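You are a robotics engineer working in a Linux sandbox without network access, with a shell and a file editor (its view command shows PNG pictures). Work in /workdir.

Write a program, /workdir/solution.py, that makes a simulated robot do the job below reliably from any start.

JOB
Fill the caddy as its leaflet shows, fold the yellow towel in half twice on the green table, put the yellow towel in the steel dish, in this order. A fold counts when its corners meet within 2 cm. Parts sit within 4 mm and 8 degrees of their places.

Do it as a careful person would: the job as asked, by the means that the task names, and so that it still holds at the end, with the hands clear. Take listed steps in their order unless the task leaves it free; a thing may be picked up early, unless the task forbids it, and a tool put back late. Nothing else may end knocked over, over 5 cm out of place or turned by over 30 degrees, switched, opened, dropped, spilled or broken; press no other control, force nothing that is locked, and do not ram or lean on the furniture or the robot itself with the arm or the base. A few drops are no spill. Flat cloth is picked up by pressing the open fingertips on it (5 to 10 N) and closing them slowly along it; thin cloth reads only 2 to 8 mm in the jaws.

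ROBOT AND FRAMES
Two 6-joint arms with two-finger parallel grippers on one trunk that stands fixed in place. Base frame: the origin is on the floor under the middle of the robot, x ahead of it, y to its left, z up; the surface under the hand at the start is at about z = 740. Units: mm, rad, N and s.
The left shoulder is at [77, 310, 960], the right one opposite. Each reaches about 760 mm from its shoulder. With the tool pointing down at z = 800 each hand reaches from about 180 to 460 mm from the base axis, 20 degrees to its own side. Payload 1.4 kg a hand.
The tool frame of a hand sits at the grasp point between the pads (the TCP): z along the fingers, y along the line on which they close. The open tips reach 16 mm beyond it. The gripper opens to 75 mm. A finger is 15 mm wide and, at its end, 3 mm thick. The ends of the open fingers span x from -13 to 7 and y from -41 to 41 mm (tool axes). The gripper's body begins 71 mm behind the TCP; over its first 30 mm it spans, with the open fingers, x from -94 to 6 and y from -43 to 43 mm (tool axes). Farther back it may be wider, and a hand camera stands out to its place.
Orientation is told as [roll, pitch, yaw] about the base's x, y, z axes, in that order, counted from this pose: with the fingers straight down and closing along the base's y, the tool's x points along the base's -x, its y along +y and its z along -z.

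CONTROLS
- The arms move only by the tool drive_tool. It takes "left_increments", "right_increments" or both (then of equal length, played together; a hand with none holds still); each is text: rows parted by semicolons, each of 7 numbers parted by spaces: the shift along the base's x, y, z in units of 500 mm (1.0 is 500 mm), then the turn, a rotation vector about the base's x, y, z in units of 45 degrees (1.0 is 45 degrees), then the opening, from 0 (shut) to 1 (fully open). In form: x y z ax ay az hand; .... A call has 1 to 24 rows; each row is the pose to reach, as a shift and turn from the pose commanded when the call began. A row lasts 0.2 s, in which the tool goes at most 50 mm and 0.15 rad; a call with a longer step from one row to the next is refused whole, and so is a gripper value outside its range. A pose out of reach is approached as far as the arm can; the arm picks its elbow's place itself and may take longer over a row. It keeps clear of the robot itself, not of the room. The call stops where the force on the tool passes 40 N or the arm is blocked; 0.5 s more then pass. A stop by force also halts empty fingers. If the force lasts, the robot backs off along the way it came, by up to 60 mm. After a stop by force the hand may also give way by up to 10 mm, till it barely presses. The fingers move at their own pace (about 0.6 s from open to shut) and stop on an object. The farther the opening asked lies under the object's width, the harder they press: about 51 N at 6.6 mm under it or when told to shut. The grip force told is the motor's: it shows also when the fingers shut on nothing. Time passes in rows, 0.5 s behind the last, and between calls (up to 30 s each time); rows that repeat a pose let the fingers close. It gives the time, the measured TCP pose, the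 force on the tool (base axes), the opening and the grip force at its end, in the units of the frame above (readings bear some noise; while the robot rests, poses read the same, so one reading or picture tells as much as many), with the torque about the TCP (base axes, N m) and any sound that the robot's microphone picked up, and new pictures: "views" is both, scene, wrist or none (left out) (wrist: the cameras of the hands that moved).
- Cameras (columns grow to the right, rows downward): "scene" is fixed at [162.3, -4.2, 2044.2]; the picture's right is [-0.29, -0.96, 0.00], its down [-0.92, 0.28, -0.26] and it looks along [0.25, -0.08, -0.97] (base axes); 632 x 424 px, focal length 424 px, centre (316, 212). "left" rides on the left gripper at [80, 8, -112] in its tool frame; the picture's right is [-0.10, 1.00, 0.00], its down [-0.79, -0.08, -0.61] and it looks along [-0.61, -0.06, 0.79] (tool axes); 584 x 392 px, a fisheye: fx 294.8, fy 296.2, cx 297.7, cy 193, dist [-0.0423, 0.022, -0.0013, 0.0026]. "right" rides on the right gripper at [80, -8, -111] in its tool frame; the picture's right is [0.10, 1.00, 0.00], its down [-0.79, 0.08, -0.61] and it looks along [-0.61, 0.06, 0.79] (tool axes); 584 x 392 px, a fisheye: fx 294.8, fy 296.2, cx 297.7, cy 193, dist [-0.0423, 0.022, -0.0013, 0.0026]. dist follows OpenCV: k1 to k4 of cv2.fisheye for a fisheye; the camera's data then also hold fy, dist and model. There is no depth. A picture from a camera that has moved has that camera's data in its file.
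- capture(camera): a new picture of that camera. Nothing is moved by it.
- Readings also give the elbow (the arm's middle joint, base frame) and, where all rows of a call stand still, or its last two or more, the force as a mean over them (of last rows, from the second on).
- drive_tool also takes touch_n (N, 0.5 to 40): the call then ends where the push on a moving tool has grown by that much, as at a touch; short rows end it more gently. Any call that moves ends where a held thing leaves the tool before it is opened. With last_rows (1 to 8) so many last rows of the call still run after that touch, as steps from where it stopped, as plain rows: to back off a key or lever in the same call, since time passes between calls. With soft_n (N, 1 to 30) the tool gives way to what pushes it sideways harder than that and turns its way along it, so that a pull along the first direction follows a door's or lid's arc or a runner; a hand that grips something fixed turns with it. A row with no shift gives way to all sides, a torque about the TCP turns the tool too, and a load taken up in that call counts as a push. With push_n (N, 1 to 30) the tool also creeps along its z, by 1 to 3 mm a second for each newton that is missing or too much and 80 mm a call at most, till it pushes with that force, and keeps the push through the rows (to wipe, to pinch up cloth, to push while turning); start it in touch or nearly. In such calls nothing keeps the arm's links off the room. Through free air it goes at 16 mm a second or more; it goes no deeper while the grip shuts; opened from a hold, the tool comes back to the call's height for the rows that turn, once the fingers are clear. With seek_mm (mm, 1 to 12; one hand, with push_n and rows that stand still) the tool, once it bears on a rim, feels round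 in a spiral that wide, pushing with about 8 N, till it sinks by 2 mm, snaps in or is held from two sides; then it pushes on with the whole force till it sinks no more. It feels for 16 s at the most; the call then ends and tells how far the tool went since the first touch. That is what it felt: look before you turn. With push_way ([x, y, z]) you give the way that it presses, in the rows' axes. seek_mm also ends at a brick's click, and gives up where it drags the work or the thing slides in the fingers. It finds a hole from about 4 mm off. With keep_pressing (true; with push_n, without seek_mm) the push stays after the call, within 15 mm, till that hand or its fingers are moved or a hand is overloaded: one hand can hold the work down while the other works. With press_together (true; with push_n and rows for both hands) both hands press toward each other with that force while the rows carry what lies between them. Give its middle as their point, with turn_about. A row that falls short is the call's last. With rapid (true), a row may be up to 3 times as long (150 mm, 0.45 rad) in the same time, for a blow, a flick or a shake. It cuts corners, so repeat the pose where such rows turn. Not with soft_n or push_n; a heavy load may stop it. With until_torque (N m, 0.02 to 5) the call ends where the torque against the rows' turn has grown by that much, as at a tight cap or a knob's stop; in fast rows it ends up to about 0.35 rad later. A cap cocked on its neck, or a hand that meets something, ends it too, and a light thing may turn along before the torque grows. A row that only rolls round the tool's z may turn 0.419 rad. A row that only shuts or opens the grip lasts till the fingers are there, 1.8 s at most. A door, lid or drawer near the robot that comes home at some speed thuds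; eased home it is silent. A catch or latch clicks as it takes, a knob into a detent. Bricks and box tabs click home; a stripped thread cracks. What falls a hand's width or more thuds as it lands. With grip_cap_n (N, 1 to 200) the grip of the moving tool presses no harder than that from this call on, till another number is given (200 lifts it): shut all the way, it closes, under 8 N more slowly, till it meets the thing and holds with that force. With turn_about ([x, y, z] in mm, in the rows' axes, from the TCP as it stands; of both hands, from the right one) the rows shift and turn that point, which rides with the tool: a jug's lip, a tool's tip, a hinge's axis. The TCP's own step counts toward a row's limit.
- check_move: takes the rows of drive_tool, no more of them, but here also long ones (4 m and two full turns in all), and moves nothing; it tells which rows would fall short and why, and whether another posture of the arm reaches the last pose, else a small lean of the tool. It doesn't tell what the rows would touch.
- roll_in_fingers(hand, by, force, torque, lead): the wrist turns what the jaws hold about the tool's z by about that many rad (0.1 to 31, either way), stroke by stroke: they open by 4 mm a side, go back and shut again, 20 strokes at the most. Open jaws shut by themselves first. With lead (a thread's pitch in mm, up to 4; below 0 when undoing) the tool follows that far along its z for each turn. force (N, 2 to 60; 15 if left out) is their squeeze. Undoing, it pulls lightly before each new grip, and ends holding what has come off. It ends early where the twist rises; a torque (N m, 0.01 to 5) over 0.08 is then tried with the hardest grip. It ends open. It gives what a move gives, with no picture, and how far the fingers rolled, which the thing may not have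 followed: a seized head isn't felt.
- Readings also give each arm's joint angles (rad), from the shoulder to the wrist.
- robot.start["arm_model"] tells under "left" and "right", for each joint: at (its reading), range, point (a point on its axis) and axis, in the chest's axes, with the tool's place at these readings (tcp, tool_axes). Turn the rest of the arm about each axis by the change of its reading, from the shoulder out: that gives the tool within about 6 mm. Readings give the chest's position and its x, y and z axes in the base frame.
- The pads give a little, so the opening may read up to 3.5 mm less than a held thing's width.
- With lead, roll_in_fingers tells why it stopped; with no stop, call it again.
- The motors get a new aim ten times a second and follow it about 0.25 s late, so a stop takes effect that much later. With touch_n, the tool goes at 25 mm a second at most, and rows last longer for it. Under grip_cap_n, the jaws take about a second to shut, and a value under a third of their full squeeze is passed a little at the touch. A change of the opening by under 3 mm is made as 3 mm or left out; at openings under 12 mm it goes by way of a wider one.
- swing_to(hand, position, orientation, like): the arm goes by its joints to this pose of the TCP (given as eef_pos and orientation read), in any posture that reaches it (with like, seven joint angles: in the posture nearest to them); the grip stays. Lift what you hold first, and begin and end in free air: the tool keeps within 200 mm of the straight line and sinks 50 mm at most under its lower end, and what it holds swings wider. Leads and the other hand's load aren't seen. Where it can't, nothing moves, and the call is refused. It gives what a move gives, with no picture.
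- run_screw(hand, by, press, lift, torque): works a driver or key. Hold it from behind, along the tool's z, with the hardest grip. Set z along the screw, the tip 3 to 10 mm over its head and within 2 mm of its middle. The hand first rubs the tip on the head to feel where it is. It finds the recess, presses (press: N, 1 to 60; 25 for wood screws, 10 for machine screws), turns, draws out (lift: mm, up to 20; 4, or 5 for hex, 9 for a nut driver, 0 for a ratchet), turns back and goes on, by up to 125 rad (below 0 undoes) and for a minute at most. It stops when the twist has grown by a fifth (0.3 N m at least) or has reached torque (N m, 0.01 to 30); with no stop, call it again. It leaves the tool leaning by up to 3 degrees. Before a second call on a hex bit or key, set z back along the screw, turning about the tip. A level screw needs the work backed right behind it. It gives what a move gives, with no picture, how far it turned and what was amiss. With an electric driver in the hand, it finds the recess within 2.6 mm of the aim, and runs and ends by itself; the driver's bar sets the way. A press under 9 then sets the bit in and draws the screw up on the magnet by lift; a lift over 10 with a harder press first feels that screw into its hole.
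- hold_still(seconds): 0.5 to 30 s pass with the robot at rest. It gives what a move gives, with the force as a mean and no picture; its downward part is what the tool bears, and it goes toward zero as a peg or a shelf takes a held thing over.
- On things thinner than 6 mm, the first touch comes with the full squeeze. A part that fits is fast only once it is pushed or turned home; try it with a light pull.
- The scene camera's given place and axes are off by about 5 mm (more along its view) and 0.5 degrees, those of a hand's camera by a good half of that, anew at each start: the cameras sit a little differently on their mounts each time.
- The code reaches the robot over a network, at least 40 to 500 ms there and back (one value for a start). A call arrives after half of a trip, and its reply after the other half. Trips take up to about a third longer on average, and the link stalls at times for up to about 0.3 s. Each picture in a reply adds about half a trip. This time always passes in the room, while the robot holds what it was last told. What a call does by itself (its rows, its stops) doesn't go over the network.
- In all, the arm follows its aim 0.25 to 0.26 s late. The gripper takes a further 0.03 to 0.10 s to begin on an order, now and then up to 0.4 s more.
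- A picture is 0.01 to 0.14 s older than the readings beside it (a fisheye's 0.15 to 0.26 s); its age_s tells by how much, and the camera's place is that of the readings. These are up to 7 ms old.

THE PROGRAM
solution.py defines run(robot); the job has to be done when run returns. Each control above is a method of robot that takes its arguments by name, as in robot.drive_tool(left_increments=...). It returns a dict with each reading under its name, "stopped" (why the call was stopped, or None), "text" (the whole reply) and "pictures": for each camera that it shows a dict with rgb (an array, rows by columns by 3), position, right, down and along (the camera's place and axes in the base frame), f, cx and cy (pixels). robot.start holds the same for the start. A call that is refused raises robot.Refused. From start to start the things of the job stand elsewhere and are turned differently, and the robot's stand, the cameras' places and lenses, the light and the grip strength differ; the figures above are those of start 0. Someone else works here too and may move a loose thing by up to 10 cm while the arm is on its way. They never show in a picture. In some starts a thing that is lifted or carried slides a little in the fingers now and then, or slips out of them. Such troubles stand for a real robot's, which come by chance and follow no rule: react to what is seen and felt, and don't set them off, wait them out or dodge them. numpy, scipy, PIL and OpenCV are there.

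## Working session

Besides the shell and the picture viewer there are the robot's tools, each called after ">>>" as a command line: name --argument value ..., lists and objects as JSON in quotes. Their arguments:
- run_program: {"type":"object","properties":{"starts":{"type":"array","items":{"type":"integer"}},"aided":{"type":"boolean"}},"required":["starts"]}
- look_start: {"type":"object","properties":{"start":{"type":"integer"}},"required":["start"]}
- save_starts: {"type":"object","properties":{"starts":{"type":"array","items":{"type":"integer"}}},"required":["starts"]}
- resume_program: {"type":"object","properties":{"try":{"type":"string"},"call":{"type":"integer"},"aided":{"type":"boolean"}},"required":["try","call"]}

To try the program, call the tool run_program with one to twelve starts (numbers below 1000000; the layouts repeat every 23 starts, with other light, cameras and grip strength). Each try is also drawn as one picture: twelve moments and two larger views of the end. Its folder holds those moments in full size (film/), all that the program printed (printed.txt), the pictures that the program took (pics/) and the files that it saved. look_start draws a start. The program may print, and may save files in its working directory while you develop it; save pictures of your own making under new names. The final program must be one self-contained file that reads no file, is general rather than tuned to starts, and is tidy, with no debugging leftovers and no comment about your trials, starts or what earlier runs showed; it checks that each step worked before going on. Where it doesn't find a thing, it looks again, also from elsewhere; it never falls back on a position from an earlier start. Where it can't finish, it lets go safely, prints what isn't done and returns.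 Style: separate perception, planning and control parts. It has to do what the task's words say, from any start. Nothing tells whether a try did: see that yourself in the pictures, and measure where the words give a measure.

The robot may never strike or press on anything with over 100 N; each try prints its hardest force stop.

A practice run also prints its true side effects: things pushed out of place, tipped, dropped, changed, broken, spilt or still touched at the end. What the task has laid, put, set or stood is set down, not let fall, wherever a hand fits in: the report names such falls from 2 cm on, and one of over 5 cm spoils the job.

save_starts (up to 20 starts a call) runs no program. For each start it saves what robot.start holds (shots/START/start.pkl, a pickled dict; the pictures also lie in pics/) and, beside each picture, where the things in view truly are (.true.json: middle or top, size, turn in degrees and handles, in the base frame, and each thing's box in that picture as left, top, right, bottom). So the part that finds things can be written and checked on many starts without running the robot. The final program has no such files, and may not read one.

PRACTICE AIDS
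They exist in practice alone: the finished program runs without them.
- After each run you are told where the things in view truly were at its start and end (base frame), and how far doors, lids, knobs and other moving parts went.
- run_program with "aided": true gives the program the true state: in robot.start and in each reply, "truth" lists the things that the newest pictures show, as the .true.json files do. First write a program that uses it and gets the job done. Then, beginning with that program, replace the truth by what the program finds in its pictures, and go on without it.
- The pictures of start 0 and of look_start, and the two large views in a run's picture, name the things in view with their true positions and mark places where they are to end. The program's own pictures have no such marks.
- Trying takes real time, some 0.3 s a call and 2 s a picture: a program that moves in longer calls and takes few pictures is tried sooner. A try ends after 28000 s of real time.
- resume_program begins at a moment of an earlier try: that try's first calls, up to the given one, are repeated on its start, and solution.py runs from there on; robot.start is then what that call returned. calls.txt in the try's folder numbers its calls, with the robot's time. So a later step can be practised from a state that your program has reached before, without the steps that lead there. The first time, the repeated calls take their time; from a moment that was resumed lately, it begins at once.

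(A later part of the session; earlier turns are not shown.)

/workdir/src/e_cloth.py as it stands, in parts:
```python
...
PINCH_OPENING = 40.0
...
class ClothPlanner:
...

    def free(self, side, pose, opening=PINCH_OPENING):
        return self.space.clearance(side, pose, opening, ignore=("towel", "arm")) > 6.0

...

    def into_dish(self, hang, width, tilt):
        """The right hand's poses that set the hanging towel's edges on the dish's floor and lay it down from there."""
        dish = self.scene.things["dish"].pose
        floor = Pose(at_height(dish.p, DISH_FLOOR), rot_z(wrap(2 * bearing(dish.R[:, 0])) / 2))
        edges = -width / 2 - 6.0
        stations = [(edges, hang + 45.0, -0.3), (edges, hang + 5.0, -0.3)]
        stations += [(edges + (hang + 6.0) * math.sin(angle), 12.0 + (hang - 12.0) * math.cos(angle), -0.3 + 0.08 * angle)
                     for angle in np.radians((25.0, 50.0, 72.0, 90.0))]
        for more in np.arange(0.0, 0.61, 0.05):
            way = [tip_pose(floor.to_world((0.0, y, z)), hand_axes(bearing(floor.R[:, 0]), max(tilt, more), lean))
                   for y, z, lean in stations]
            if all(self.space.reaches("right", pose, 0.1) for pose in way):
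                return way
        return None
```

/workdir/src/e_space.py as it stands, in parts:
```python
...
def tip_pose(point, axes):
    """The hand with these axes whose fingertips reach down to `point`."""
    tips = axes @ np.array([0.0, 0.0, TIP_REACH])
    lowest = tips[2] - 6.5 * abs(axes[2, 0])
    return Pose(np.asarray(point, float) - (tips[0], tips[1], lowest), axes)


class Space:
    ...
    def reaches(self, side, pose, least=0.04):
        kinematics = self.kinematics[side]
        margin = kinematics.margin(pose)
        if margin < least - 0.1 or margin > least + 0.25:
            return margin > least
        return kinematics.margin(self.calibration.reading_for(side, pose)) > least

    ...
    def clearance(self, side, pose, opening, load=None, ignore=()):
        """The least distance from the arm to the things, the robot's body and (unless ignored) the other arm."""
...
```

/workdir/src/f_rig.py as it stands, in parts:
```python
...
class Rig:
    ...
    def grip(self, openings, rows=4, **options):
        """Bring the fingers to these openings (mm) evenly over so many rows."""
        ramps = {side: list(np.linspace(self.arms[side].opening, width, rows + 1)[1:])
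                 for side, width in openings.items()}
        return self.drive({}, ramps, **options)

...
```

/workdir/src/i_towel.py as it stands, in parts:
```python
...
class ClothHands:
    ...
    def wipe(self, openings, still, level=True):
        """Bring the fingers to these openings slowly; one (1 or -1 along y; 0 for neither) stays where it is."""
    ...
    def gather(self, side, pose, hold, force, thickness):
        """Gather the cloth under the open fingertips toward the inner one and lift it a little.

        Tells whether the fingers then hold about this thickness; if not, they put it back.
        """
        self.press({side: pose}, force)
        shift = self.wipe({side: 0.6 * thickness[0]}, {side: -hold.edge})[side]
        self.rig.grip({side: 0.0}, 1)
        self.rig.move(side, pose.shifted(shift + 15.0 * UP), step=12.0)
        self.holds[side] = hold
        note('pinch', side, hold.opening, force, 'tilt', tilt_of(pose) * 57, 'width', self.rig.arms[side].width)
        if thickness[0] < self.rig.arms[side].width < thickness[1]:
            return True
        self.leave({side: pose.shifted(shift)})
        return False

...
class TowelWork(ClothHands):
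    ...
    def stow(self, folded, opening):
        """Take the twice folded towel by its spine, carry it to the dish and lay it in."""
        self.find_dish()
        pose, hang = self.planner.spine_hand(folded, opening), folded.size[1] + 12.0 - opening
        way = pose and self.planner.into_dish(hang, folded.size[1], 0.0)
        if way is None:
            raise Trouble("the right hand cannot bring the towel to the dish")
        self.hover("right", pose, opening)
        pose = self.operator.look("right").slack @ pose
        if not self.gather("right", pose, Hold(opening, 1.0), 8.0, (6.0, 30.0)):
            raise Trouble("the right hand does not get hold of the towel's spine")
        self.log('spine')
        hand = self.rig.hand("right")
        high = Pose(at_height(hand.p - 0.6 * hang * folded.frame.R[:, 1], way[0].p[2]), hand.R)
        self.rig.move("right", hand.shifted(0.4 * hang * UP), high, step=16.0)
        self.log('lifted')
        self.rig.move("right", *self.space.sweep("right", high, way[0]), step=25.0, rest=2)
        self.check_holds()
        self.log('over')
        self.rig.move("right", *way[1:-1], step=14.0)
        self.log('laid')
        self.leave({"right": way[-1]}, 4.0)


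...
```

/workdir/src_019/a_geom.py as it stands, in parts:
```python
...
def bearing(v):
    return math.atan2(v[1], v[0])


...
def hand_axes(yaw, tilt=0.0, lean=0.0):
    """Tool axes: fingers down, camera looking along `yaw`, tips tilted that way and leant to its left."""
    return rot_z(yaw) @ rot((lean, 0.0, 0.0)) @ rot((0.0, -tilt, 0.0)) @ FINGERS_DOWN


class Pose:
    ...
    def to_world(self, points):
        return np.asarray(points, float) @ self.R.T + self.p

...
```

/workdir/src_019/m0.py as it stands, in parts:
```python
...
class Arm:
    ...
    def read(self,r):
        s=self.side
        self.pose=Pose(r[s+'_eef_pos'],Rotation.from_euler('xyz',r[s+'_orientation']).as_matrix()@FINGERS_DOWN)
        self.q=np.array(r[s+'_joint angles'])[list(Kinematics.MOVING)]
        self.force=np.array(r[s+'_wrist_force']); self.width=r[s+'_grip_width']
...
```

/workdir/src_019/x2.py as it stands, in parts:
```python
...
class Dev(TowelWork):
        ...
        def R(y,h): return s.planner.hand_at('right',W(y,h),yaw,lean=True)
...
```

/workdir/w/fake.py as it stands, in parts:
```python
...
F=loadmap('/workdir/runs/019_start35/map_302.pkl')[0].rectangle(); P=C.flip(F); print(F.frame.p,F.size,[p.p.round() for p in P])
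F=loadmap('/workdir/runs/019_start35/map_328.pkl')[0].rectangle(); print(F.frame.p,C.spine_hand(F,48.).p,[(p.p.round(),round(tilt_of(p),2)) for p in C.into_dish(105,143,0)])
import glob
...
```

```bash
cd /workdir && cat > w/sub.py <<'EOF'
def sub(p,*pairs):
    p='/workdir/src/'+p; s=open(p).read()
    for a,b in zip(pairs[::2],pairs[1::2]):
        assert s.count(a)==1,(p,a,s.count(a)); s=s.replace(a,b)
    open(p,'w').write(s)
EOF
PYTHONPATH=w python - <<'EOF'
from sub import sub
sub('i_towel.py','''        shift = self.wipe({side: 0.6 * thickness[0]}, {side: -hold.edge})[side]
        self.rig.grip({side: 0.0}, 1)
''','''        shift = self.wipe({side: 0.0}, {side: -hold.edge * (1.0 - thickness[0] / hold.opening)})[side]
''')
sub('e_cloth.py','''        for more in np.arange(0.0, 0.61, 0.05):
            way = [tip_pose(floor.to_world((0.0, y, z)), hand_axes(bearing(floor.R[:, 0]), max(tilt, more), lean))
                   for y, z, lean in stations]
            if all(self.space.reaches("right", pose, 0.1) for pose in way):''','''        for x, tilt in itertools.product((0.0, 15.0, 25.0), np.arange(0.0, 0.61, 0.05)):
            way = [tip_pose(floor.to_world((x, y, z)), hand_axes(bearing(floor.R[:, 0]), tilt, lean))
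                   for y, z, lean in stations]
            if all(self.space.reaches("right", pose, 0.1) and self.free("right", pose, 60.0, "dish") for pose in way):''',
'def into_dish(self, hang, width, tilt):','def into_dish(self, hang, width):',
'''    def free(self, side, pose, opening=PINCH_OPENING):
        return self.space.clearance(side, pose, opening, ignore=("towel", "arm")) > 6.0''','''    def free(self, side, pose, opening=PINCH_OPENING, *ignore):
        return self.space.clearance(side, pose, opening, ignore=("towel", "arm", *ignore)) > 6.0''')
sub('i_towel.py','into_dish(hang, folded.size[1], 0.0)','into_dish(hang, folded.size[1])')
EOF
sed -i 's/into_dish(105,143,0)/into_dish(105,143)/g' w/fake.py; python w/fake.py | awk '{print $NF}' | tr '\n' ' '; python -m pyflakes --version 2>/dev/null; rm -f w/ticket_*
```

```text
222.50941287341402 778.])] 0.26)] 0.18 0.17 0.17 0.17 0.17 0.17 0.17 0.17 0.17 0.17 0.17 0.26 0.17 0.17 0.23 0.17 0.17 0.17 0.17 
```

>>> run_program --starts '[46,47,48,49,50,51,52,53,54,55,56,57]' --aided true

```text
start 46: the program ran to its end; ended at 686 s after 357 calls; force stops 0; side effects: none; picture: runs/022_start46/film.png
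truly, at the start (base frame, mm): wooden caddy middle [334.0, 148.0, 752.0], turned -96.0 degrees; lather bowl middle [417.0, 372.0, 761.0], turned -16.0 degrees; lather brush middle [556.0, 194.0, 785.0], turned 5.0 degrees; wax stick middle [612.0, -77.0, 768.0], turned -128.0 degrees; aftershave flask middle [515.0, 263.0, 785.0], turned 12.0 degrees; talc shaker middle [639.0, 294.0, 777.0], turned -107.0 degrees; beard oil middle [645.0, 29.0, 772.0], turned 129.0 degrees; soap cake middle [424.0, -49.0, 753.0], turned 31.0 degrees; bowl lid middle [453.0, 175.0, 753.0], turned -81.0 degrees; yellow towel middle [457.0, -196.0, 761.0], its own corners [[446.0, -113.0, 746.0], [368.0, -255.0, 748.0], [489.0, -355.0, 743.0], [538.0, -161.0, 743.0]], 32% lying open; green table top [610.0, -150.0, 740.0], turned -90.0 degrees; steel dish top [445.0, -535.0, 744.0], turned -90.0 degrees
truly, at the end (base frame, mm): wooden caddy middle [341.0, 253.0, 752.0], turned -91.0 degrees; lather bowl middle [329.0, 319.0, 768.0], turned -40.0 degrees; lather brush middle [361.0, 257.0, 792.0], turned -34.0 degrees; wax stick middle [312.0, 256.0, 775.0], turned -83.0 degrees; aftershave flask middle [357.0, 209.0, 792.0], turned -27.0 degrees; talc shaker middle [323.0, 166.0, 784.0], turned -145.0 degrees; beard oil middle [306.0, 212.0, 779.0], turned 166.0 degrees; bowl lid middle [329.0, 319.0, 796.0], turned -76.0 degrees; yellow towel middle [382.0, -46.0, 751.0], its own corners [[349.0, 93.0, 744.0], [339.0, 3.0, 748.0], [336.0, -239.0, 743.0], [534.0, 65.0, 746.0]], 55% lying open; green table top [610.0, -150.0, 740.0], turned -90.0 degrees; steel dish top [445.0, -535.0, 744.0], turned -90.0 degrees; label feeder middle [491.0, 830.0, 777.0], turned -90.0 degrees
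Trying again: the oil is not where it was.
filled True 168 V 64.0 4.0
slid True
TROUBLE the towel's corner is not where it was 277
no fold

start 47: the program ran to its end; ended at 647 s after 383 calls; force stops 0; side effects: none; picture: runs/022_start47/film.png
truly, at the start (base frame, mm): wooden caddy middle [309.0, 180.0, 752.0], turned -78.0 degrees; lather bowl middle [487.0, 249.0, 761.0], turned 110.0 degrees; lather brush middle [465.0, -29.0, 785.0], turned 94.0 degrees; wax stick middle [561.0, 193.0, 768.0], turned 100.0 degrees; aftershave flask middle [567.0, 126.0, 785.0], turned -138.0 degrees; talc shaker middle [569.0, -48.0, 777.0], turned -23.0 degrees; beard oil middle [420.0, 159.0, 772.0], turned 154.0 degrees; soap cake middle [384.0, -2.0, 753.0], turned -22.0 degrees; bowl lid middle [522.0, 345.0, 753.0], turned 145.0 degrees; yellow towel middle [526.0, -230.0, 760.0], its own corners [[513.0, -151.0, 743.0], [453.0, -301.0, 745.0], [591.0, -372.0, 743.0], [607.0, -180.0, 743.0]], 30% lying open; steel dish top [395.0, -585.0, 744.0], turned -90.0 degrees; label feeder middle [441.0, 780.0, 777.0], turned -90.0 degrees
truly, at the end (base frame, mm): wooden caddy middle [308.0, 255.0, 752.0], turned -87.0 degrees; lather brush middle [327.0, 261.0, 792.0], turned 101.0 degrees; wax stick middle [277.0, 258.0, 775.0], turned 74.0 degrees; aftershave flask middle [327.0, 213.0, 792.0], turned -159.0 degrees; talc shaker middle [297.0, 167.0, 784.0], turned -1.0 degrees; beard oil middle [275.0, 213.0, 779.0], turned 129.0 degrees; bowl lid middle [292.0, 320.0, 796.0], turned 116.0 degrees; yellow towel middle [358.0, -275.0, 751.0], its own corners [[256.0, -398.0, 743.0], [372.0, -360.0, 755.0], [530.0, -222.0, 743.0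], [364.0, -278.0, 762.0]], 49% lying open; green table top [560.0, -200.0, 740.0], turned -90.0 degrees; steel dish top [395.0, -585.0, 744.0], turned -90.0 degrees; steel dish middle [395.0, -585.0, 755.0], turned -90.0 degrees; label feeder middle [441.0, 780.0, 777.0], turned -90.0 degrees
filled True 158 V 36.0 4.0
slid True
no fold

start 48: the program ran to its end; ended at 744 s after 440 calls; force stops 0; side effects: none; picture: runs/022_start48/film.png
truly, at the start (base frame, mm): wooden caddy middle [284.0, 380.0, 752.0], turned -86.0 degrees; lather bowl middle [460.0, 120.0, 761.0], turned 58.0 degrees; lather brush middle [609.0, 392.0, 785.0], turned 142.0 degrees; wax stick middle [381.0, 330.0, 768.0], turned -40.0 degrees; aftershave flask middle [372.0, 179.0, 785.0], turned 4.0 degrees; talc shaker middle [450.0, 227.0, 777.0], turned -47.0 degrees; beard oil middle [610.0, 101.0, 772.0], turned -171.0 degrees; soap cake middle [438.0, 490.0, 753.0], turned 62.0 degrees; bowl lid middle [595.0, 517.0, 753.0], turned -39.0 degrees; yellow towel middle [476.0, -36.0, 758.0], its own corners [[421.0, 38.0, 748.0], [397.0, -119.0, 749.0], [562.0, -187.0, 743.0], [539.0, 10.0, 743.0]], 36% lying open; green table top [560.0, 0.0, 740.0], turned -90.0 degrees; steel dish top [395.0, -385.0, 744.0], turned -90.0 degrees; steel dish middle [395.0, -385.0, 755.0], turned -90.0 degrees
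truly, at the end (base frame, mm): wooden caddy middle [284.0, 381.0, 752.0], turned -86.0 degrees; lather bowl middle [267.0, 445.0, 768.0], turned 119.0 degrees; lather brush middle [303.0, 386.0, 792.0], turned -177.0 degrees; wax stick middle [253.0, 383.0, 775.0], turned -23.0 degrees; aftershave flask middle [304.0, 339.0, 792.0], turned 33.0 degrees; talc shaker middle [273.0, 293.0, 784.0], turned -39.0 degrees; beard oil middle [252.0, 337.0, 779.0], turned -66.0 degrees; bowl lid middle [267.0, 445.0, 796.0], turned 17.0 degrees; yellow towel middle [397.0, -389.0, 758.0], its own corners [[296.0, -451.0, 759.0], [313.0, -467.0, 747.0], [310.0, -447.0, 747.0], [355.0, -396.0, 747.0]], 28% lying open; green table top [560.0, 0.0, 740.0], turned -90.0 degrees; steel dish top [395.0, -385.0, 744.0], turned -90.0 degrees; steel dish middle [395.0, -385.0, 755.0], turned -90.0 degrees
Trying again: the brush does not go into its seat.
filled True 217 V 48.0 4.0
f1 pairs [311,92,743][14,-9,8] [311,-182,743][19,-4,5]
f1b pairs [289,90,743][11,-6,9] [305,-184,743][14,-4,5]
f2 four [304,-174,743] [14,-4,5] [16,-20,8] [-3,59,24] max 81
f2b four [304,-174,743] [14,-4,5] [16,-20,8] [-3,59,24] max 81
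dish four [313,-467,747] [-3,20,0] [42,71,0] [-17,16,12] max 82

start 49: the program ran to its end; ended at 913 s after 502 calls; force stops 0; side effects: none; picture: runs/022_start49/film.png
truly, at the start (base frame, mm): wooden caddy middle [233.0, 109.0, 752.0], turned -90.0 degrees; lather bowl middle [262.0, 285.0, 761.0], turned -96.0 degrees; lather brush middle [420.0, -13.0, 785.0], turned -178.0 degrees; wax stick middle [363.0, 171.0, 768.0], turned -72.0 degrees; aftershave flask middle [261.0, -168.0, 785.0], turned -63.0 degrees; talc shaker middle [354.0, 11.0, 777.0], turned 35.0 degrees; beard oil middle [338.0, -89.0, 772.0], turned -40.0 degrees; soap cake middle [419.0, 153.0, 753.0], turned -83.0 degrees; bowl lid middle [449.0, 227.0, 753.0], turned -175.0 degrees; yellow towel middle [326.0, -301.0, 760.0], its own corners [[341.0, -243.0, 743.0], [231.0, -354.0, 749.0], [346.0, -468.0, 743.0], [418.0, -269.0, 743.0]], 34% lying open; green table top [460.0, -250.0, 740.0], turned -90.0 degrees; steel dish top [295.0, -635.0, 744.0], turned -90.0 degrees; steel dish middle [295.0, -635.0, 755.0], turned -90.0 degrees; label feeder middle [341.0, 730.0, 777.0], turned -90.0 degrees
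truly, at the end (base frame, mm): wooden caddy middle [273.0, 202.0, 752.0], turned -90.0 degrees; lather bowl middle [262.0, 268.0, 768.0], turned -122.0 degrees; lather brush middle [293.0, 205.0, 792.0], turned -153.0 degrees; wax stick middle [243.0, 207.0, 775.0], turned -93.0 degrees; aftershave flask middle [290.0, 158.0, 792.0], turned -36.0 degrees; talc shaker middle [257.0, 115.0, 784.0], turned 26.0 degrees; beard oil middle [238.0, 161.0, 779.0], turned -24.0 degrees; bowl lid middle [262.0, 268.0, 796.0], turned 166.0 degrees; yellow towel middle [284.0, -650.0, 761.0], its own corners [[197.0, -710.0, 771.0], [206.0, -737.0, 757.0], [276.0, -677.0, 746.0], [287.0, -652.0, 746.0]], 26% lying open; green table top [460.0, -250.0, 740.0], turned -90.0 degrees; steel dish top [295.0, -635.0, 744.0], turned -90.0 degrees; label feeder middle [341.0, 730.0, 777.0], turned -90.0 degrees; steel dish middle [295.0, -635.0, 755.0], turned -90.0 degrees; mailer right inner wall middle [246.0, 863.0, 741.0], turned to -0.0 degrees (shut 90.0, open 0.0); mailer right wall top middle [246.0, 898.0, 741.0], turned to -0.0 degrees (shut 90.0, open 0.0)
truly, parts that move: mailer right inner wall turns from 90 (shut) to 0 (open) degrees: -0 at the start, -0 to -0 on the way, -0 at the end; mailer right wall top turns from 90 (shut) to 0 (open) degrees: -0 at the start, -0 to -0 on the way, -0 at the end
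filled True 176 V 64.0 2.0
slid True
f1 pairs [354,35,743][0,-36,7] [321,-238,747][17,-11,1]
f1b pairs [352,36,743][-6,-28,6] [331,-248,747][-11,10,0]
f2 four [320,-229,747] [12,-10,1] [4,-18,2] [16,-3,20] max 19
f2b four [320,-229,747] [12,-10,1] [4,-18,2] [16,-3,20] max 19
TROUBLE the fold has not come out square 502 four [287,-652,746] [-11,-25,0] [-81,-85,11] [-90,-58,25] max 117

start 50: the program ran to its end; ended at 703 s after 414 calls; force stops 0; side effects: none; picture: runs/022_start50/film.png
truly, at the start (base frame, mm): wooden caddy middle [289.0, 181.0, 752.0], turned -91.0 degrees; lather bowl middle [410.0, 307.0, 761.0], turned -115.0 degrees; lather brush middle [526.0, 107.0, 785.0], turned 22.0 degrees; wax stick middle [445.0, 104.0, 768.0], turned 107.0 degrees; aftershave flask middle [545.0, 190.0, 785.0], turned 84.0 degrees; talc shaker middle [587.0, -22.0, 777.0], turned 131.0 degrees; beard oil middle [567.0, 29.0, 772.0], turned -10.0 degrees; soap cake middle [494.0, 38.0, 753.0], turned -125.0 degrees; bowl lid middle [576.0, 341.0, 753.0], turned 130.0 degrees; yellow towel middle [442.0, -159.0, 757.0], its own corners [[459.0, -97.0, 743.0], [342.0, -203.0, 750.0], [457.0, -333.0, 743.0], [554.0, -105.0, 743.0]], 38% lying open; green table top [560.0, -150.0, 740.0], turned -90.0 degrees; steel dish top [395.0, -535.0, 744.0], turned -90.0 degrees; steel dish middle [395.0, -535.0, 755.0], turned -90.0 degrees
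truly, at the end (base frame, mm): wooden caddy middle [296.0, 251.0, 752.0], turned -91.0 degrees; lather bowl middle [285.0, 317.0, 768.0], turned -130.0 degrees; lather brush middle [315.0, 254.0, 792.0], turned 4.0 degrees; wax stick middle [265.0, 256.0, 775.0], turned 102.0 degrees; aftershave flask middle [312.0, 207.0, 792.0], turned 46.0 degrees; talc shaker middle [278.0, 165.0, 784.0], turned 179.0 degrees; beard oil middle [260.0, 211.0, 779.0], turned -53.0 degrees; bowl lid middle [285.0, 317.0, 796.0], turned 140.0 degrees; yellow towel middle [400.0, -557.0, 759.0], its own corners [[317.0, -631.0, 784.0], [353.0, -603.0, 746.0], [369.0, -607.0, 747.0], [343.0, -582.0, 747.0]], 27% lying open; green table top [560.0, -150.0, 740.0], turned -90.0 degrees; steel dish top [395.0, -535.0, 744.0], turned -90.0 degrees; steel dish middle [395.0, -535.0, 755.0], turned -90.0 degrees; label feeder middle [441.0, 830.0, 777.0], turned -90.0 degrees
filled True 165 V 48.0 2.0
slid True
f1 pairs [343,74,743][-1,-11,7] [314,-198,743][22,-13,4]
f1b pairs [344,75,743][-2,-11,8] [302,-194,743][19,-15,2]
f2 four [303,-187,744] [18,-15,1] [0,-9,4] [5,-3,24] max 23
f2b four [302,-188,744] [19,-15,2] [0,-8,4] [3,-4,23] max 24
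dish four [353,-603,746] [16,-4,1] [-10,21,1] [-36,-28,38] max 57

start 51: the program ran to its end; ended at 666 s after 387 calls; force stops 0; side effects: none; picture: runs/022_start51/film.png
truly, at the start (base frame, mm): wooden caddy middle [375.0, 71.0, 752.0], turned -88.0 degrees; lather bowl middle [329.0, 259.0, 761.0], turned -68.0 degrees; lather brush middle [510.0, 57.0, 785.0], turned -52.0 degrees; wax stick middle [490.0, 246.0, 768.0], turned -128.0 degrees; aftershave flask middle [607.0, 209.0, 785.0], turned 103.0 degrees; talc shaker middle [497.0, 134.0, 777.0], turned -48.0 degrees; beard oil middle [585.0, -126.0, 772.0], turned 150.0 degrees; soap cake middle [636.0, 46.0, 753.0], turned -65.0 degrees; bowl lid middle [548.0, -47.0, 753.0], turned 24.0 degrees; yellow towel middle [443.0, -212.0, 761.0], its own corners [[462.0, -148.0, 743.0], [347.0, -257.0, 752.0], [440.0, -371.0, 743.0], [538.0, -183.0, 743.0]], 33% lying open; green table top [560.0, -200.0, 740.0], turned -90.0 degrees; steel dish top [395.0, -585.0, 744.0], turned -90.0 degrees; label feeder middle [441.0, 780.0, 777.0], turned -90.0 degrees
truly, at the end (base frame, mm): wooden caddy middle [377.0, 250.0, 752.0], turned -90.0 degrees; lather bowl middle [366.0, 316.0, 768.0], turned -93.0 degrees; lather brush middle [396.0, 255.0, 792.0], turned -61.0 degrees; wax stick middle [346.0, 255.0, 775.0], turned -163.0 degrees; aftershave flask middle [394.0, 206.0, 792.0], turned 70.0 degrees; talc shaker middle [359.0, 163.0, 784.0], turned -77.0 degrees; beard oil middle [344.0, 209.0, 779.0], turned 179.0 degrees; bowl lid middle [366.0, 316.0, 796.0], turned 49.0 degrees; yellow towel middle [398.0, -120.0, 751.0], its own corners [[374.0, -125.0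, 743.0], [368.0, -218.0, 763.0], [596.0, -195.0, 743.0], [357.0, 83.0, 743.0]], 57% lying open; green table top [560.0, -200.0, 740.0], turned -90.0 degrees; steel dish top [395.0, -585.0, 744.0], turned -90.0 degrees; label feeder middle [441.0, 780.0, 777.0], turned -90.0 degrees; steel dish middle [395.0, -585.0, 755.0], turned -90.0 degrees
Trying again: the fingers have not got round the soap.
Trying again: the flask does not go into its seat.
filled True 217 V 48.0 2.0
slid True
TROUBLE the towel's corner is not where it was 238
TROUBLE the towel's corner is not where it was 245
TROUBLE the towel's corner is not where it was 251
TROUBLE the right hand cannot reach the towel's corner 344
no fold

start 52: the program ran to its end; ended at 676 s after 398 calls; force stops 0; side effects: none; picture: runs/022_start52/film.png
truly, at the start (base frame, mm): wooden caddy middle [261.0, 223.0, 752.0], turned -96.0 degrees; lather bowl middle [310.0, 416.0, 761.0], turned -64.0 degrees; lather brush middle [458.0, 4.0, 785.0], turned -93.0 degrees; wax stick middle [378.0, 68.0, 768.0], turned 120.0 degrees; aftershave flask middle [548.0, 196.0, 785.0], turned -31.0 degrees; talc shaker middle [277.0, 43.0, 777.0], turned -170.0 degrees; beard oil middle [559.0, 314.0, 772.0], turned 56.0 degrees; soap cake middle [418.0, 438.0, 753.0], turned -79.0 degrees; bowl lid middle [458.0, 287.0, 753.0], turned 38.0 degrees; yellow towel middle [405.0, -77.0, 761.0], its own corners [[425.0, -14.0, 743.0], [318.0, -128.0, 748.0], [430.0, -234.0, 743.0], [499.0, -32.0, 763.0]], 30% lying open; green table top [510.0, -100.0, 740.0], turned -90.0 degrees; steel dish top [345.0, -485.0, 744.0], turned -90.0 degrees; caddy leaflet middle [717.0, 263.0, 873.0], turned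 -87.0 degrees; steel dish middle [345.0, -485.0, 755.0], turned -90.0 degrees
truly, at the end (base frame, mm): wooden caddy middle [273.0, 254.0, 752.0], turned -90.0 degrees; lather brush middle [293.0, 258.0, 792.0], turned -99.0 degrees; wax stick middle [242.0, 258.0, 775.0], turned 126.0 degrees; aftershave flask middle [291.0, 211.0, 792.0], turned -55.0 degrees; talc shaker middle [257.0, 168.0, 784.0], turned -155.0 degrees; beard oil middle [239.0, 214.0, 779.0], turned -16.0 degrees; bowl lid middle [262.0, 320.0, 796.0], turned 44.0 degrees; yellow towel middle [399.0, -109.0, 747.0], its own corners [[250.0, 74.0, 747.0], [296.0, -220.0, 743.0], [529.0, -307.0, 743.0], [362.0, -61.0, 749.0]], 70% lying open; green table top [510.0, -100.0, 740.0], turned -90.0 degrees; steel dish top [345.0, -485.0, 744.0], turned -90.0 degrees; steel dish middle [345.0, -485.0, 755.0], turned -90.0 degrees; label feeder middle [391.0, 880.0, 777.0], turned -90.0 degrees
Trying again: the bowl is not where it was.
filled True 169 V 36.0 4.0
slid True
no fold

start 53: the program ran to its end; ended at 609 s after 359 calls; force stops 0; side effects: none; picture: runs/022_start53/film.png
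truly, at the start (base frame, mm): wooden caddy middle [307.0, 35.0, 752.0], turned -90.0 degrees; lather bowl middle [335.0, 274.0, 761.0], turned 43.0 degrees; lather brush middle [429.0, 163.0, 785.0], turned -137.0 degrees; wax stick middle [469.0, 109.0, 768.0], turned -162.0 degrees; aftershave flask middle [575.0, 225.0, 785.0], turned 177.0 degrees; talc shaker middle [398.0, -55.0, 777.0], turned -92.0 degrees; beard oil middle [588.0, 72.0, 772.0], turned -117.0 degrees; soap cake middle [506.0, 36.0, 753.0], turned 30.0 degrees; bowl lid middle [454.0, 244.0, 753.0], turned -97.0 degrees; yellow towel middle [458.0, -186.0, 758.0], its own corners [[428.0, -106.0, 752.0], [362.0, -247.0, 749.0], [490.0, -356.0, 743.0], [533.0, -158.0, 743.0]], 37% lying open; green table top [560.0, -200.0, 740.0], turned -90.0 degrees; steel dish top [395.0, -585.0, 744.0], turned -90.0 degrees; label feeder middle [441.0, 780.0, 777.0], turned -90.0 degrees; steel dish middle [395.0, -585.0, 755.0], turned -90.0 degrees
truly, at the end (base frame, mm): wooden caddy middle [311.0, 256.0, 752.0], turned -90.0 degrees; lather bowl middle [298.0, 321.0, 768.0], turned 6.0 degrees; lather brush middle [331.0, 259.0, 792.0], turned -177.0 degrees; wax stick middle [280.0, 260.0, 775.0], turned 172.0 degrees; aftershave flask middle [329.0, 213.0, 792.0], turned 135.0 degrees; talc shaker middle [294.0, 169.0, 784.0], turned -81.0 degrees; beard oil middle [276.0, 215.0, 779.0], turned -164.0 degrees; bowl lid middle [299.0, 321.0, 796.0], turned -130.0 degrees; yellow towel middle [353.0, -71.0, 753.0], its own corners [[154.0, -30.0, 731.0], [385.0, 1.0, 763.0], [545.0, -17.0, 752.0], [290.0, 15.0, 746.0]], 39% lying open; green table top [560.0, -200.0, 740.0], turned -90.0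 degrees; steel dish top [395.0, -585.0, 744.0], turned -90.0 degrees; label feeder middle [441.0, 780.0, 777.0], turned -90.0 degrees
filled True 161 V 48.0 4.0
slid True
no fold

start 54: the program ran to its end; ended at 681 s after 398 calls; force stops 0; side effects: none; picture: runs/022_start54/film.png
truly, at the start (base frame, mm): wooden caddy middle [250.0, 231.0, 752.0], turned -95.0 degrees; lather bowl middle [384.0, 204.0, 761.0], turned -94.0 degrees; lather brush middle [252.0, 383.0, 785.0], turned -72.0 degrees; wax stick middle [560.0, 437.0, 768.0], turned -12.0 degrees; aftershave flask middle [431.0, 91.0, 785.0], turned -108.0 degrees; talc shaker middle [447.0, 218.0, 777.0], turned -97.0 degrees; beard oil middle [537.0, 152.0, 772.0], turned -37.0 degrees; soap cake middle [513.0, 29.0, 753.0], turned 155.0 degrees; bowl lid middle [487.0, 307.0, 753.0], turned 87.0 degrees; yellow towel middle [402.0, -67.0, 758.0], its own corners [[403.0, 20.0, 743.0], [307.0, -121.0, 749.0], [417.0, -231.0, 743.0], [489.0, -41.0, 743.0]], 35% lying open; green table top [510.0, -100.0, 740.0], turned -90.0 degrees; steel dish top [345.0, -485.0, 744.0], turned -90.0 degrees; caddy leaflet middle [725.0, 228.0, 873.0], turned -95.0 degrees; steel dish middle [345.0, -485.0, 755.0], turned -90.0 degrees
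truly, at the end (base frame, mm): wooden caddy middle [280.0, 257.0, 752.0], turned -90.0 degrees; lather bowl middle [267.0, 324.0, 768.0], turned -72.0 degrees; lather brush middle [301.0, 261.0, 792.0], turned -166.0 degrees; wax stick middle [251.0, 262.0, 775.0], turned -70.0 degrees; aftershave flask middle [299.0, 214.0, 792.0], turned -115.0 degrees; talc shaker middle [265.0, 170.0, 784.0], turned -118.0 degrees; beard oil middle [247.0, 217.0, 779.0], turned -90.0 degrees; bowl lid middle [268.0, 323.0, 796.0], turned 91.0 degrees; yellow towel middle [341.0, -481.0, 761.0], its own corners [[235.0, -540.0, 759.0], [289.0, -519.0, 748.0], [271.0, -515.0, 747.0], [306.0, -477.0, 747.0]], 27% lying open; green table top [510.0, -100.0, 740.0], turned -90.0 degrees; steel dish top [345.0, -485.0, 744.0], turned -90.0 degrees; steel dish middle [345.0, -485.0, 755.0], turned -90.0 degrees; label feeder middle [391.0, 880.0, 777.0], turned -90.0 degrees
filled True 167 V 36.0 2.0
slid True
f1 pairs [337,91,743][10,-5,7] [322,-181,743][21,-6,5]
f1b pairs [317,89,743][6,-3,7] [312,-184,743][15,-5,6]
f2 four [329,-202,743] [-19,31,0] [-4,26,5] [-12,80,21] max 81
f2b four [329,-202,743] [-19,31,0] [-4,26,5] [-12,80,21] max 81
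dish four [306,-477,747] [-35,-38,0] [-17,-42,1] [-71,-63,12] max 95

start 55: the program ran to its end; ended at 732 s after 427 calls; force stops 0; side effects: none; picture: runs/022_start55/film.png
truly, at the start (base frame, mm): wooden caddy middle [217.0, 151.0, 752.0], turned -96.0 degrees; lather bowl middle [450.0, -49.0, 761.0], turned 9.0 degrees; lather brush middle [389.0, 75.0, 785.0], turned -28.0 degrees; wax stick middle [453.0, 60.0, 768.0], turned 98.0 degrees; aftershave flask middle [278.0, 356.0, 785.0], turned -90.0 degrees; talc shaker middle [501.0, 203.0, 777.0], turned 173.0 degrees; beard oil middle [448.0, 197.0, 772.0], turned 50.0 degrees; soap cake middle [293.0, -63.0, 753.0], turned -83.0 degrees; bowl lid middle [352.0, 230.0, 753.0], turned 23.0 degrees; yellow towel middle [411.0, -200.0, 761.0], its own corners [[361.0, -127.0, 756.0], [331.0, -274.0, 747.0], [491.0, -346.0, 743.0], [477.0, -138.0, 743.0]], 34% lying open; green table top [460.0, -150.0, 740.0], turned -90.0 degrees; steel dish top [295.0, -535.0, 744.0], turned -90.0 degrees; label feeder middle [341.0, 830.0, 777.0], turned -90.0 degrees
truly, at the end (base frame, mm): wooden caddy middle [246.0, 256.0, 752.0], turned -89.0 degrees; lather bowl middle [234.0, 321.0, 768.0], turned 86.0 degrees; lather brush middle [265.0, 260.0, 792.0], turned -46.0 degrees; wax stick middle [215.0, 260.0, 775.0], turned -169.0 degrees; aftershave flask middle [264.0, 213.0, 792.0], turned -151.0 degrees; talc shaker middle [231.0, 169.0, 784.0], turned -128.0 degrees; beard oil middle [212.0, 216.0, 779.0], turned 55.0 degrees; bowl lid middle [234.0, 322.0, 796.0], turned -2.0 degrees; yellow towel middle [290.0, -555.0, 763.0], its own corners [[227.0, -629.0,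 786.0], [217.0, -643.0, 776.0], [240.0, -562.0, 747.0], [253.0, -529.0, 747.0]], 24% lying open; green table top [460.0, -150.0, 740.0], turned -90.0 degrees; steel dish top [295.0, -535.0, 744.0], turned -90.0 degrees; steel dish middle [295.0, -535.0, 755.0], turned -90.0 degrees; label feeder middle [341.0, 830.0, 777.0], turned -90.0 degrees
filled True 188 V 64.0 4.0
slid True
f1 pairs [372,89,743][-4,-17,8] [325,-181,743][16,-14,4]
f1b pairs [370,87,743][-19,-19,4] [320,-180,743][11,-13,4]
f2 four [321,-174,743] [9,-12,4] [14,-4,13] [23,58,35] max 71
f2b four [321,-174,743] [9,-12,4] [14,-4,13] [23,58,35] max 71
TROUBLE the fold has not come out square 427 four [253,-529,747] [-13,-33,0] [-36,-114,29] [-26,-100,39] max 120

start 56: the program ran to its end; ended at 653 s after 383 calls; force stops 0; side effects: none; picture: runs/022_start56/film.png
truly, at the start (base frame, mm): wooden caddy middle [291.0, 224.0, 752.0], turned -85.0 degrees; lather bowl middle [460.0, 87.0, 761.0], turned -161.0 degrees; lather brush middle [404.0, 346.0, 785.0], turned -88.0 degrees; wax stick middle [606.0, 85.0, 768.0], turned -162.0 degrees; aftershave flask middle [470.0, 257.0, 785.0], turned -74.0 degrees; talc shaker middle [584.0, -2.0, 777.0], turned 36.0 degrees; beard oil middle [478.0, 199.0, 772.0], turned -159.0 degrees; soap cake middle [550.0, 85.0, 753.0], turned -155.0 degrees; bowl lid middle [505.0, 390.0, 753.0], turned -138.0 degrees; yellow towel middle [428.0, -141.0, 760.0], its own corners [[433.0, -73.0, 743.0], [346.0, -205.0, 747.0], [480.0, -294.0, 743.0], [517.0, -92.0, 743.0]], 31% lying open; green table top [560.0, -100.0, 740.0], turned -90.0 degrees; steel dish top [395.0, -485.0, 744.0], turned -90.0 degrees
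truly, at the end (base frame, mm): wooden caddy middle [294.0, 255.0, 752.0], turned -89.0 degrees; lather brush middle [314.0, 259.0, 792.0], turned -146.0 degrees; wax stick middle [263.0, 259.0, 775.0], turned 155.0 degrees; aftershave flask middle [313.0, 211.0, 792.0], turned -112.0 degrees; talc shaker middle [281.0, 167.0, 784.0], turned 67.0 degrees; beard oil middle [260.0, 214.0, 779.0], turned 150.0 degrees; bowl lid middle [280.0, 321.0, 796.0], turned -156.0 degrees; yellow towel middle [420.0, -111.0, 747.0], its own corners [[422.0, 117.0, 751.0], [298.0, -86.0, 765.0], [342.0, -338.0, 743.0], [622.0, -69.0, 748.0]], 73% lying open; green table top [560.0, -100.0, 740.0], turned -90.0 degrees; steel dish top [395.0, -485.0, 744.0], turned -90.0 degrees; steel dish middle [395.0, -485.0, 755.0], turned -90.0 degrees
filled True 168 V 64.0 2.0
slid True
no fold

start 57: the program ran to its end; ended at 824 s after 379 calls; force stops 0; side effects: face towel is still touched; picture: runs/022_start57/film.png
truly, at the start (base frame, mm): wooden caddy middle [340.0, 323.0, 752.0], turned -97.0 degrees; lather bowl middle [457.0, 407.0, 761.0], turned 7.0 degrees; lather brush middle [449.0, 319.0, 785.0], turned 0.0 degrees; wax stick middle [498.0, 234.0, 768.0], turned 125.0 degrees; aftershave flask middle [625.0, 305.0, 785.0], turned 54.0 degrees; talc shaker middle [532.0, 137.0, 777.0], turned 87.0 degrees; beard oil middle [576.0, 223.0, 772.0], turned 136.0 degrees; soap cake middle [472.0, 154.0, 753.0], turned 10.0 degrees; bowl lid middle [601.0, 403.0, 753.0], turned 152.0 degrees; yellow towel middle [465.0, -84.0, 759.0], its own corners [[482.0, 4.0, 743.0], [363.0, -118.0, 749.0], [456.0, -246.0, 743.0], [555.0, -73.0,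 743.0]], 33% lying open; green table top [610.0, -50.0, 740.0], turned -90.0 degrees; steel dish top [445.0, -435.0, 744.0], turned -90.0 degrees
truly, at the end (base frame, mm): wooden caddy middle [340.0, 323.0, 752.0], turned -97.0 degrees; lather bowl middle [335.0, 390.0, 768.0], turned 10.0 degrees; lather brush middle [360.0, 326.0, 792.0], turned 32.0 degrees; wax stick middle [309.0, 331.0, 775.0], turned 142.0 degrees; aftershave flask middle [352.0, 278.0, 792.0], turned 49.0 degrees; talc shaker middle [314.0, 239.0, 784.0], turned 92.0 degrees; beard oil middle [300.0, 287.0, 779.0], turned -174.0 degrees; bowl lid middle [335.0, 390.0, 796.0], turned 159.0 degrees; yellow towel middle [396.0, 30.0, 754.0], its own corners [[281.0, -67.0, 743.0], [404.0, 64.0, 778.0], [446.0, 230.0, 746.0], [370.0, 85.0, 744.0]], 40% lying open; green table top [610.0, -50.0, 740.0], turned -90.0 degrees; steel dish top [445.0, -435.0, 744.0], turned -90.0 degrees; caddy leaflet middle [839.0, 280.0, 873.0], turned -87.0 degrees
Trying again: the flask does not go into its seat.
filled True 195 V 36.0 2.0
no fold
```

```bash
cd /workdir; ls; ls src w; wc -l src/*.py
```

```text
pics
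runs
shots
solution.py
src
src_019
start0
w
src:
__pycache__
a_geom.py
b_calib.py
c_things.py
d_scene.py
d_towel.py
dev.py
e_cloth.py
e_space.py
e_transfer.py
f_rig.py
g_moves.py
h_caddy.py
i_towel.py
m0.py
x0.py
x1.py
x2.py

w:
a.png
a1.png
aim.py
b.png
b1.py
b2.py
b3.py
body.pkl
c.png
d.png
e_cloth_old.py
ev.py
f1.py
fake.py
fitlib.py
h1.py
h2.py
h3.py
h4.py
i_towel_old.py
k1.py
kin0.py
lay.py
lay2.py
mont.py
o0.txt
o1.txt
off.py
off2.py
p1.py
p10.py
p2.py
p3.py
p4.py
p5.py
p6.py
p7.py
p8.py
p9.py
p9_0.txt
p9_1.txt
pics.py
replay.py
s1.py
s2.py
s3.py
s_012_start0.pkl
s_012_start1.pkl
s_012_start12.pkl
s_012_start13.pkl
s_012_start14.pkl
s_012_start17.pkl
s_012_start19.pkl
s_012_start2.pkl
s_012_start20.pkl
s_012_start3.pkl
s_012_start5.pkl
s_012_start8.pkl
s_013_start0.pkl
s_013_start20.pkl
s_013_start3.pkl
s_013_start5.pkl
slips.py
sol_019.py
sol_022.py
sol_caddy.py
stops.py
sub.py
t1.py
t10.py
t11.py
t2.py
t3.py
t4.py
t5.py
t6.py
t7.py
t8.py
t9.py
ticket_0
ticket_1
ticket_10
ticket_11
ticket_2
ticket_3
ticket_4
ticket_5
ticket_6
ticket_7
ticket_8
ticket_9
tops.py
true_cams.pkl
truth.py
v006.pkl
v1.py
v2.py
v3.py
v4.py
v5.py
v_012_start0.pkl
v_012_start1.pkl
v_012_start12.pkl
v_012_start13.pkl
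v_012_start14.pkl
v_012_start17.pkl
v_012_start19.pkl
v_012_start2.pkl
v_012_start20.pkl
v_012_start3.pkl
v_012_start5.pkl
v_012_start8.pkl
   218 src/a_geom.py
   502 src/b_calib.py
   359 src/c_things.py
   143 src/d_scene.py
   225 src/d_towel.py
    36 src/dev.py
   253 src/e_cloth.py
   171 src/e_space.py
   179 src/e_transfer.py
   154 src/f_rig.py
   112 src/g_moves.py
   341 src/h_caddy.py
   412 src/i_towel.py
    46 src/m0.py
   101 src/x0.py
    51 src/x1.py
    55 src/x2.py
  3358 total
```

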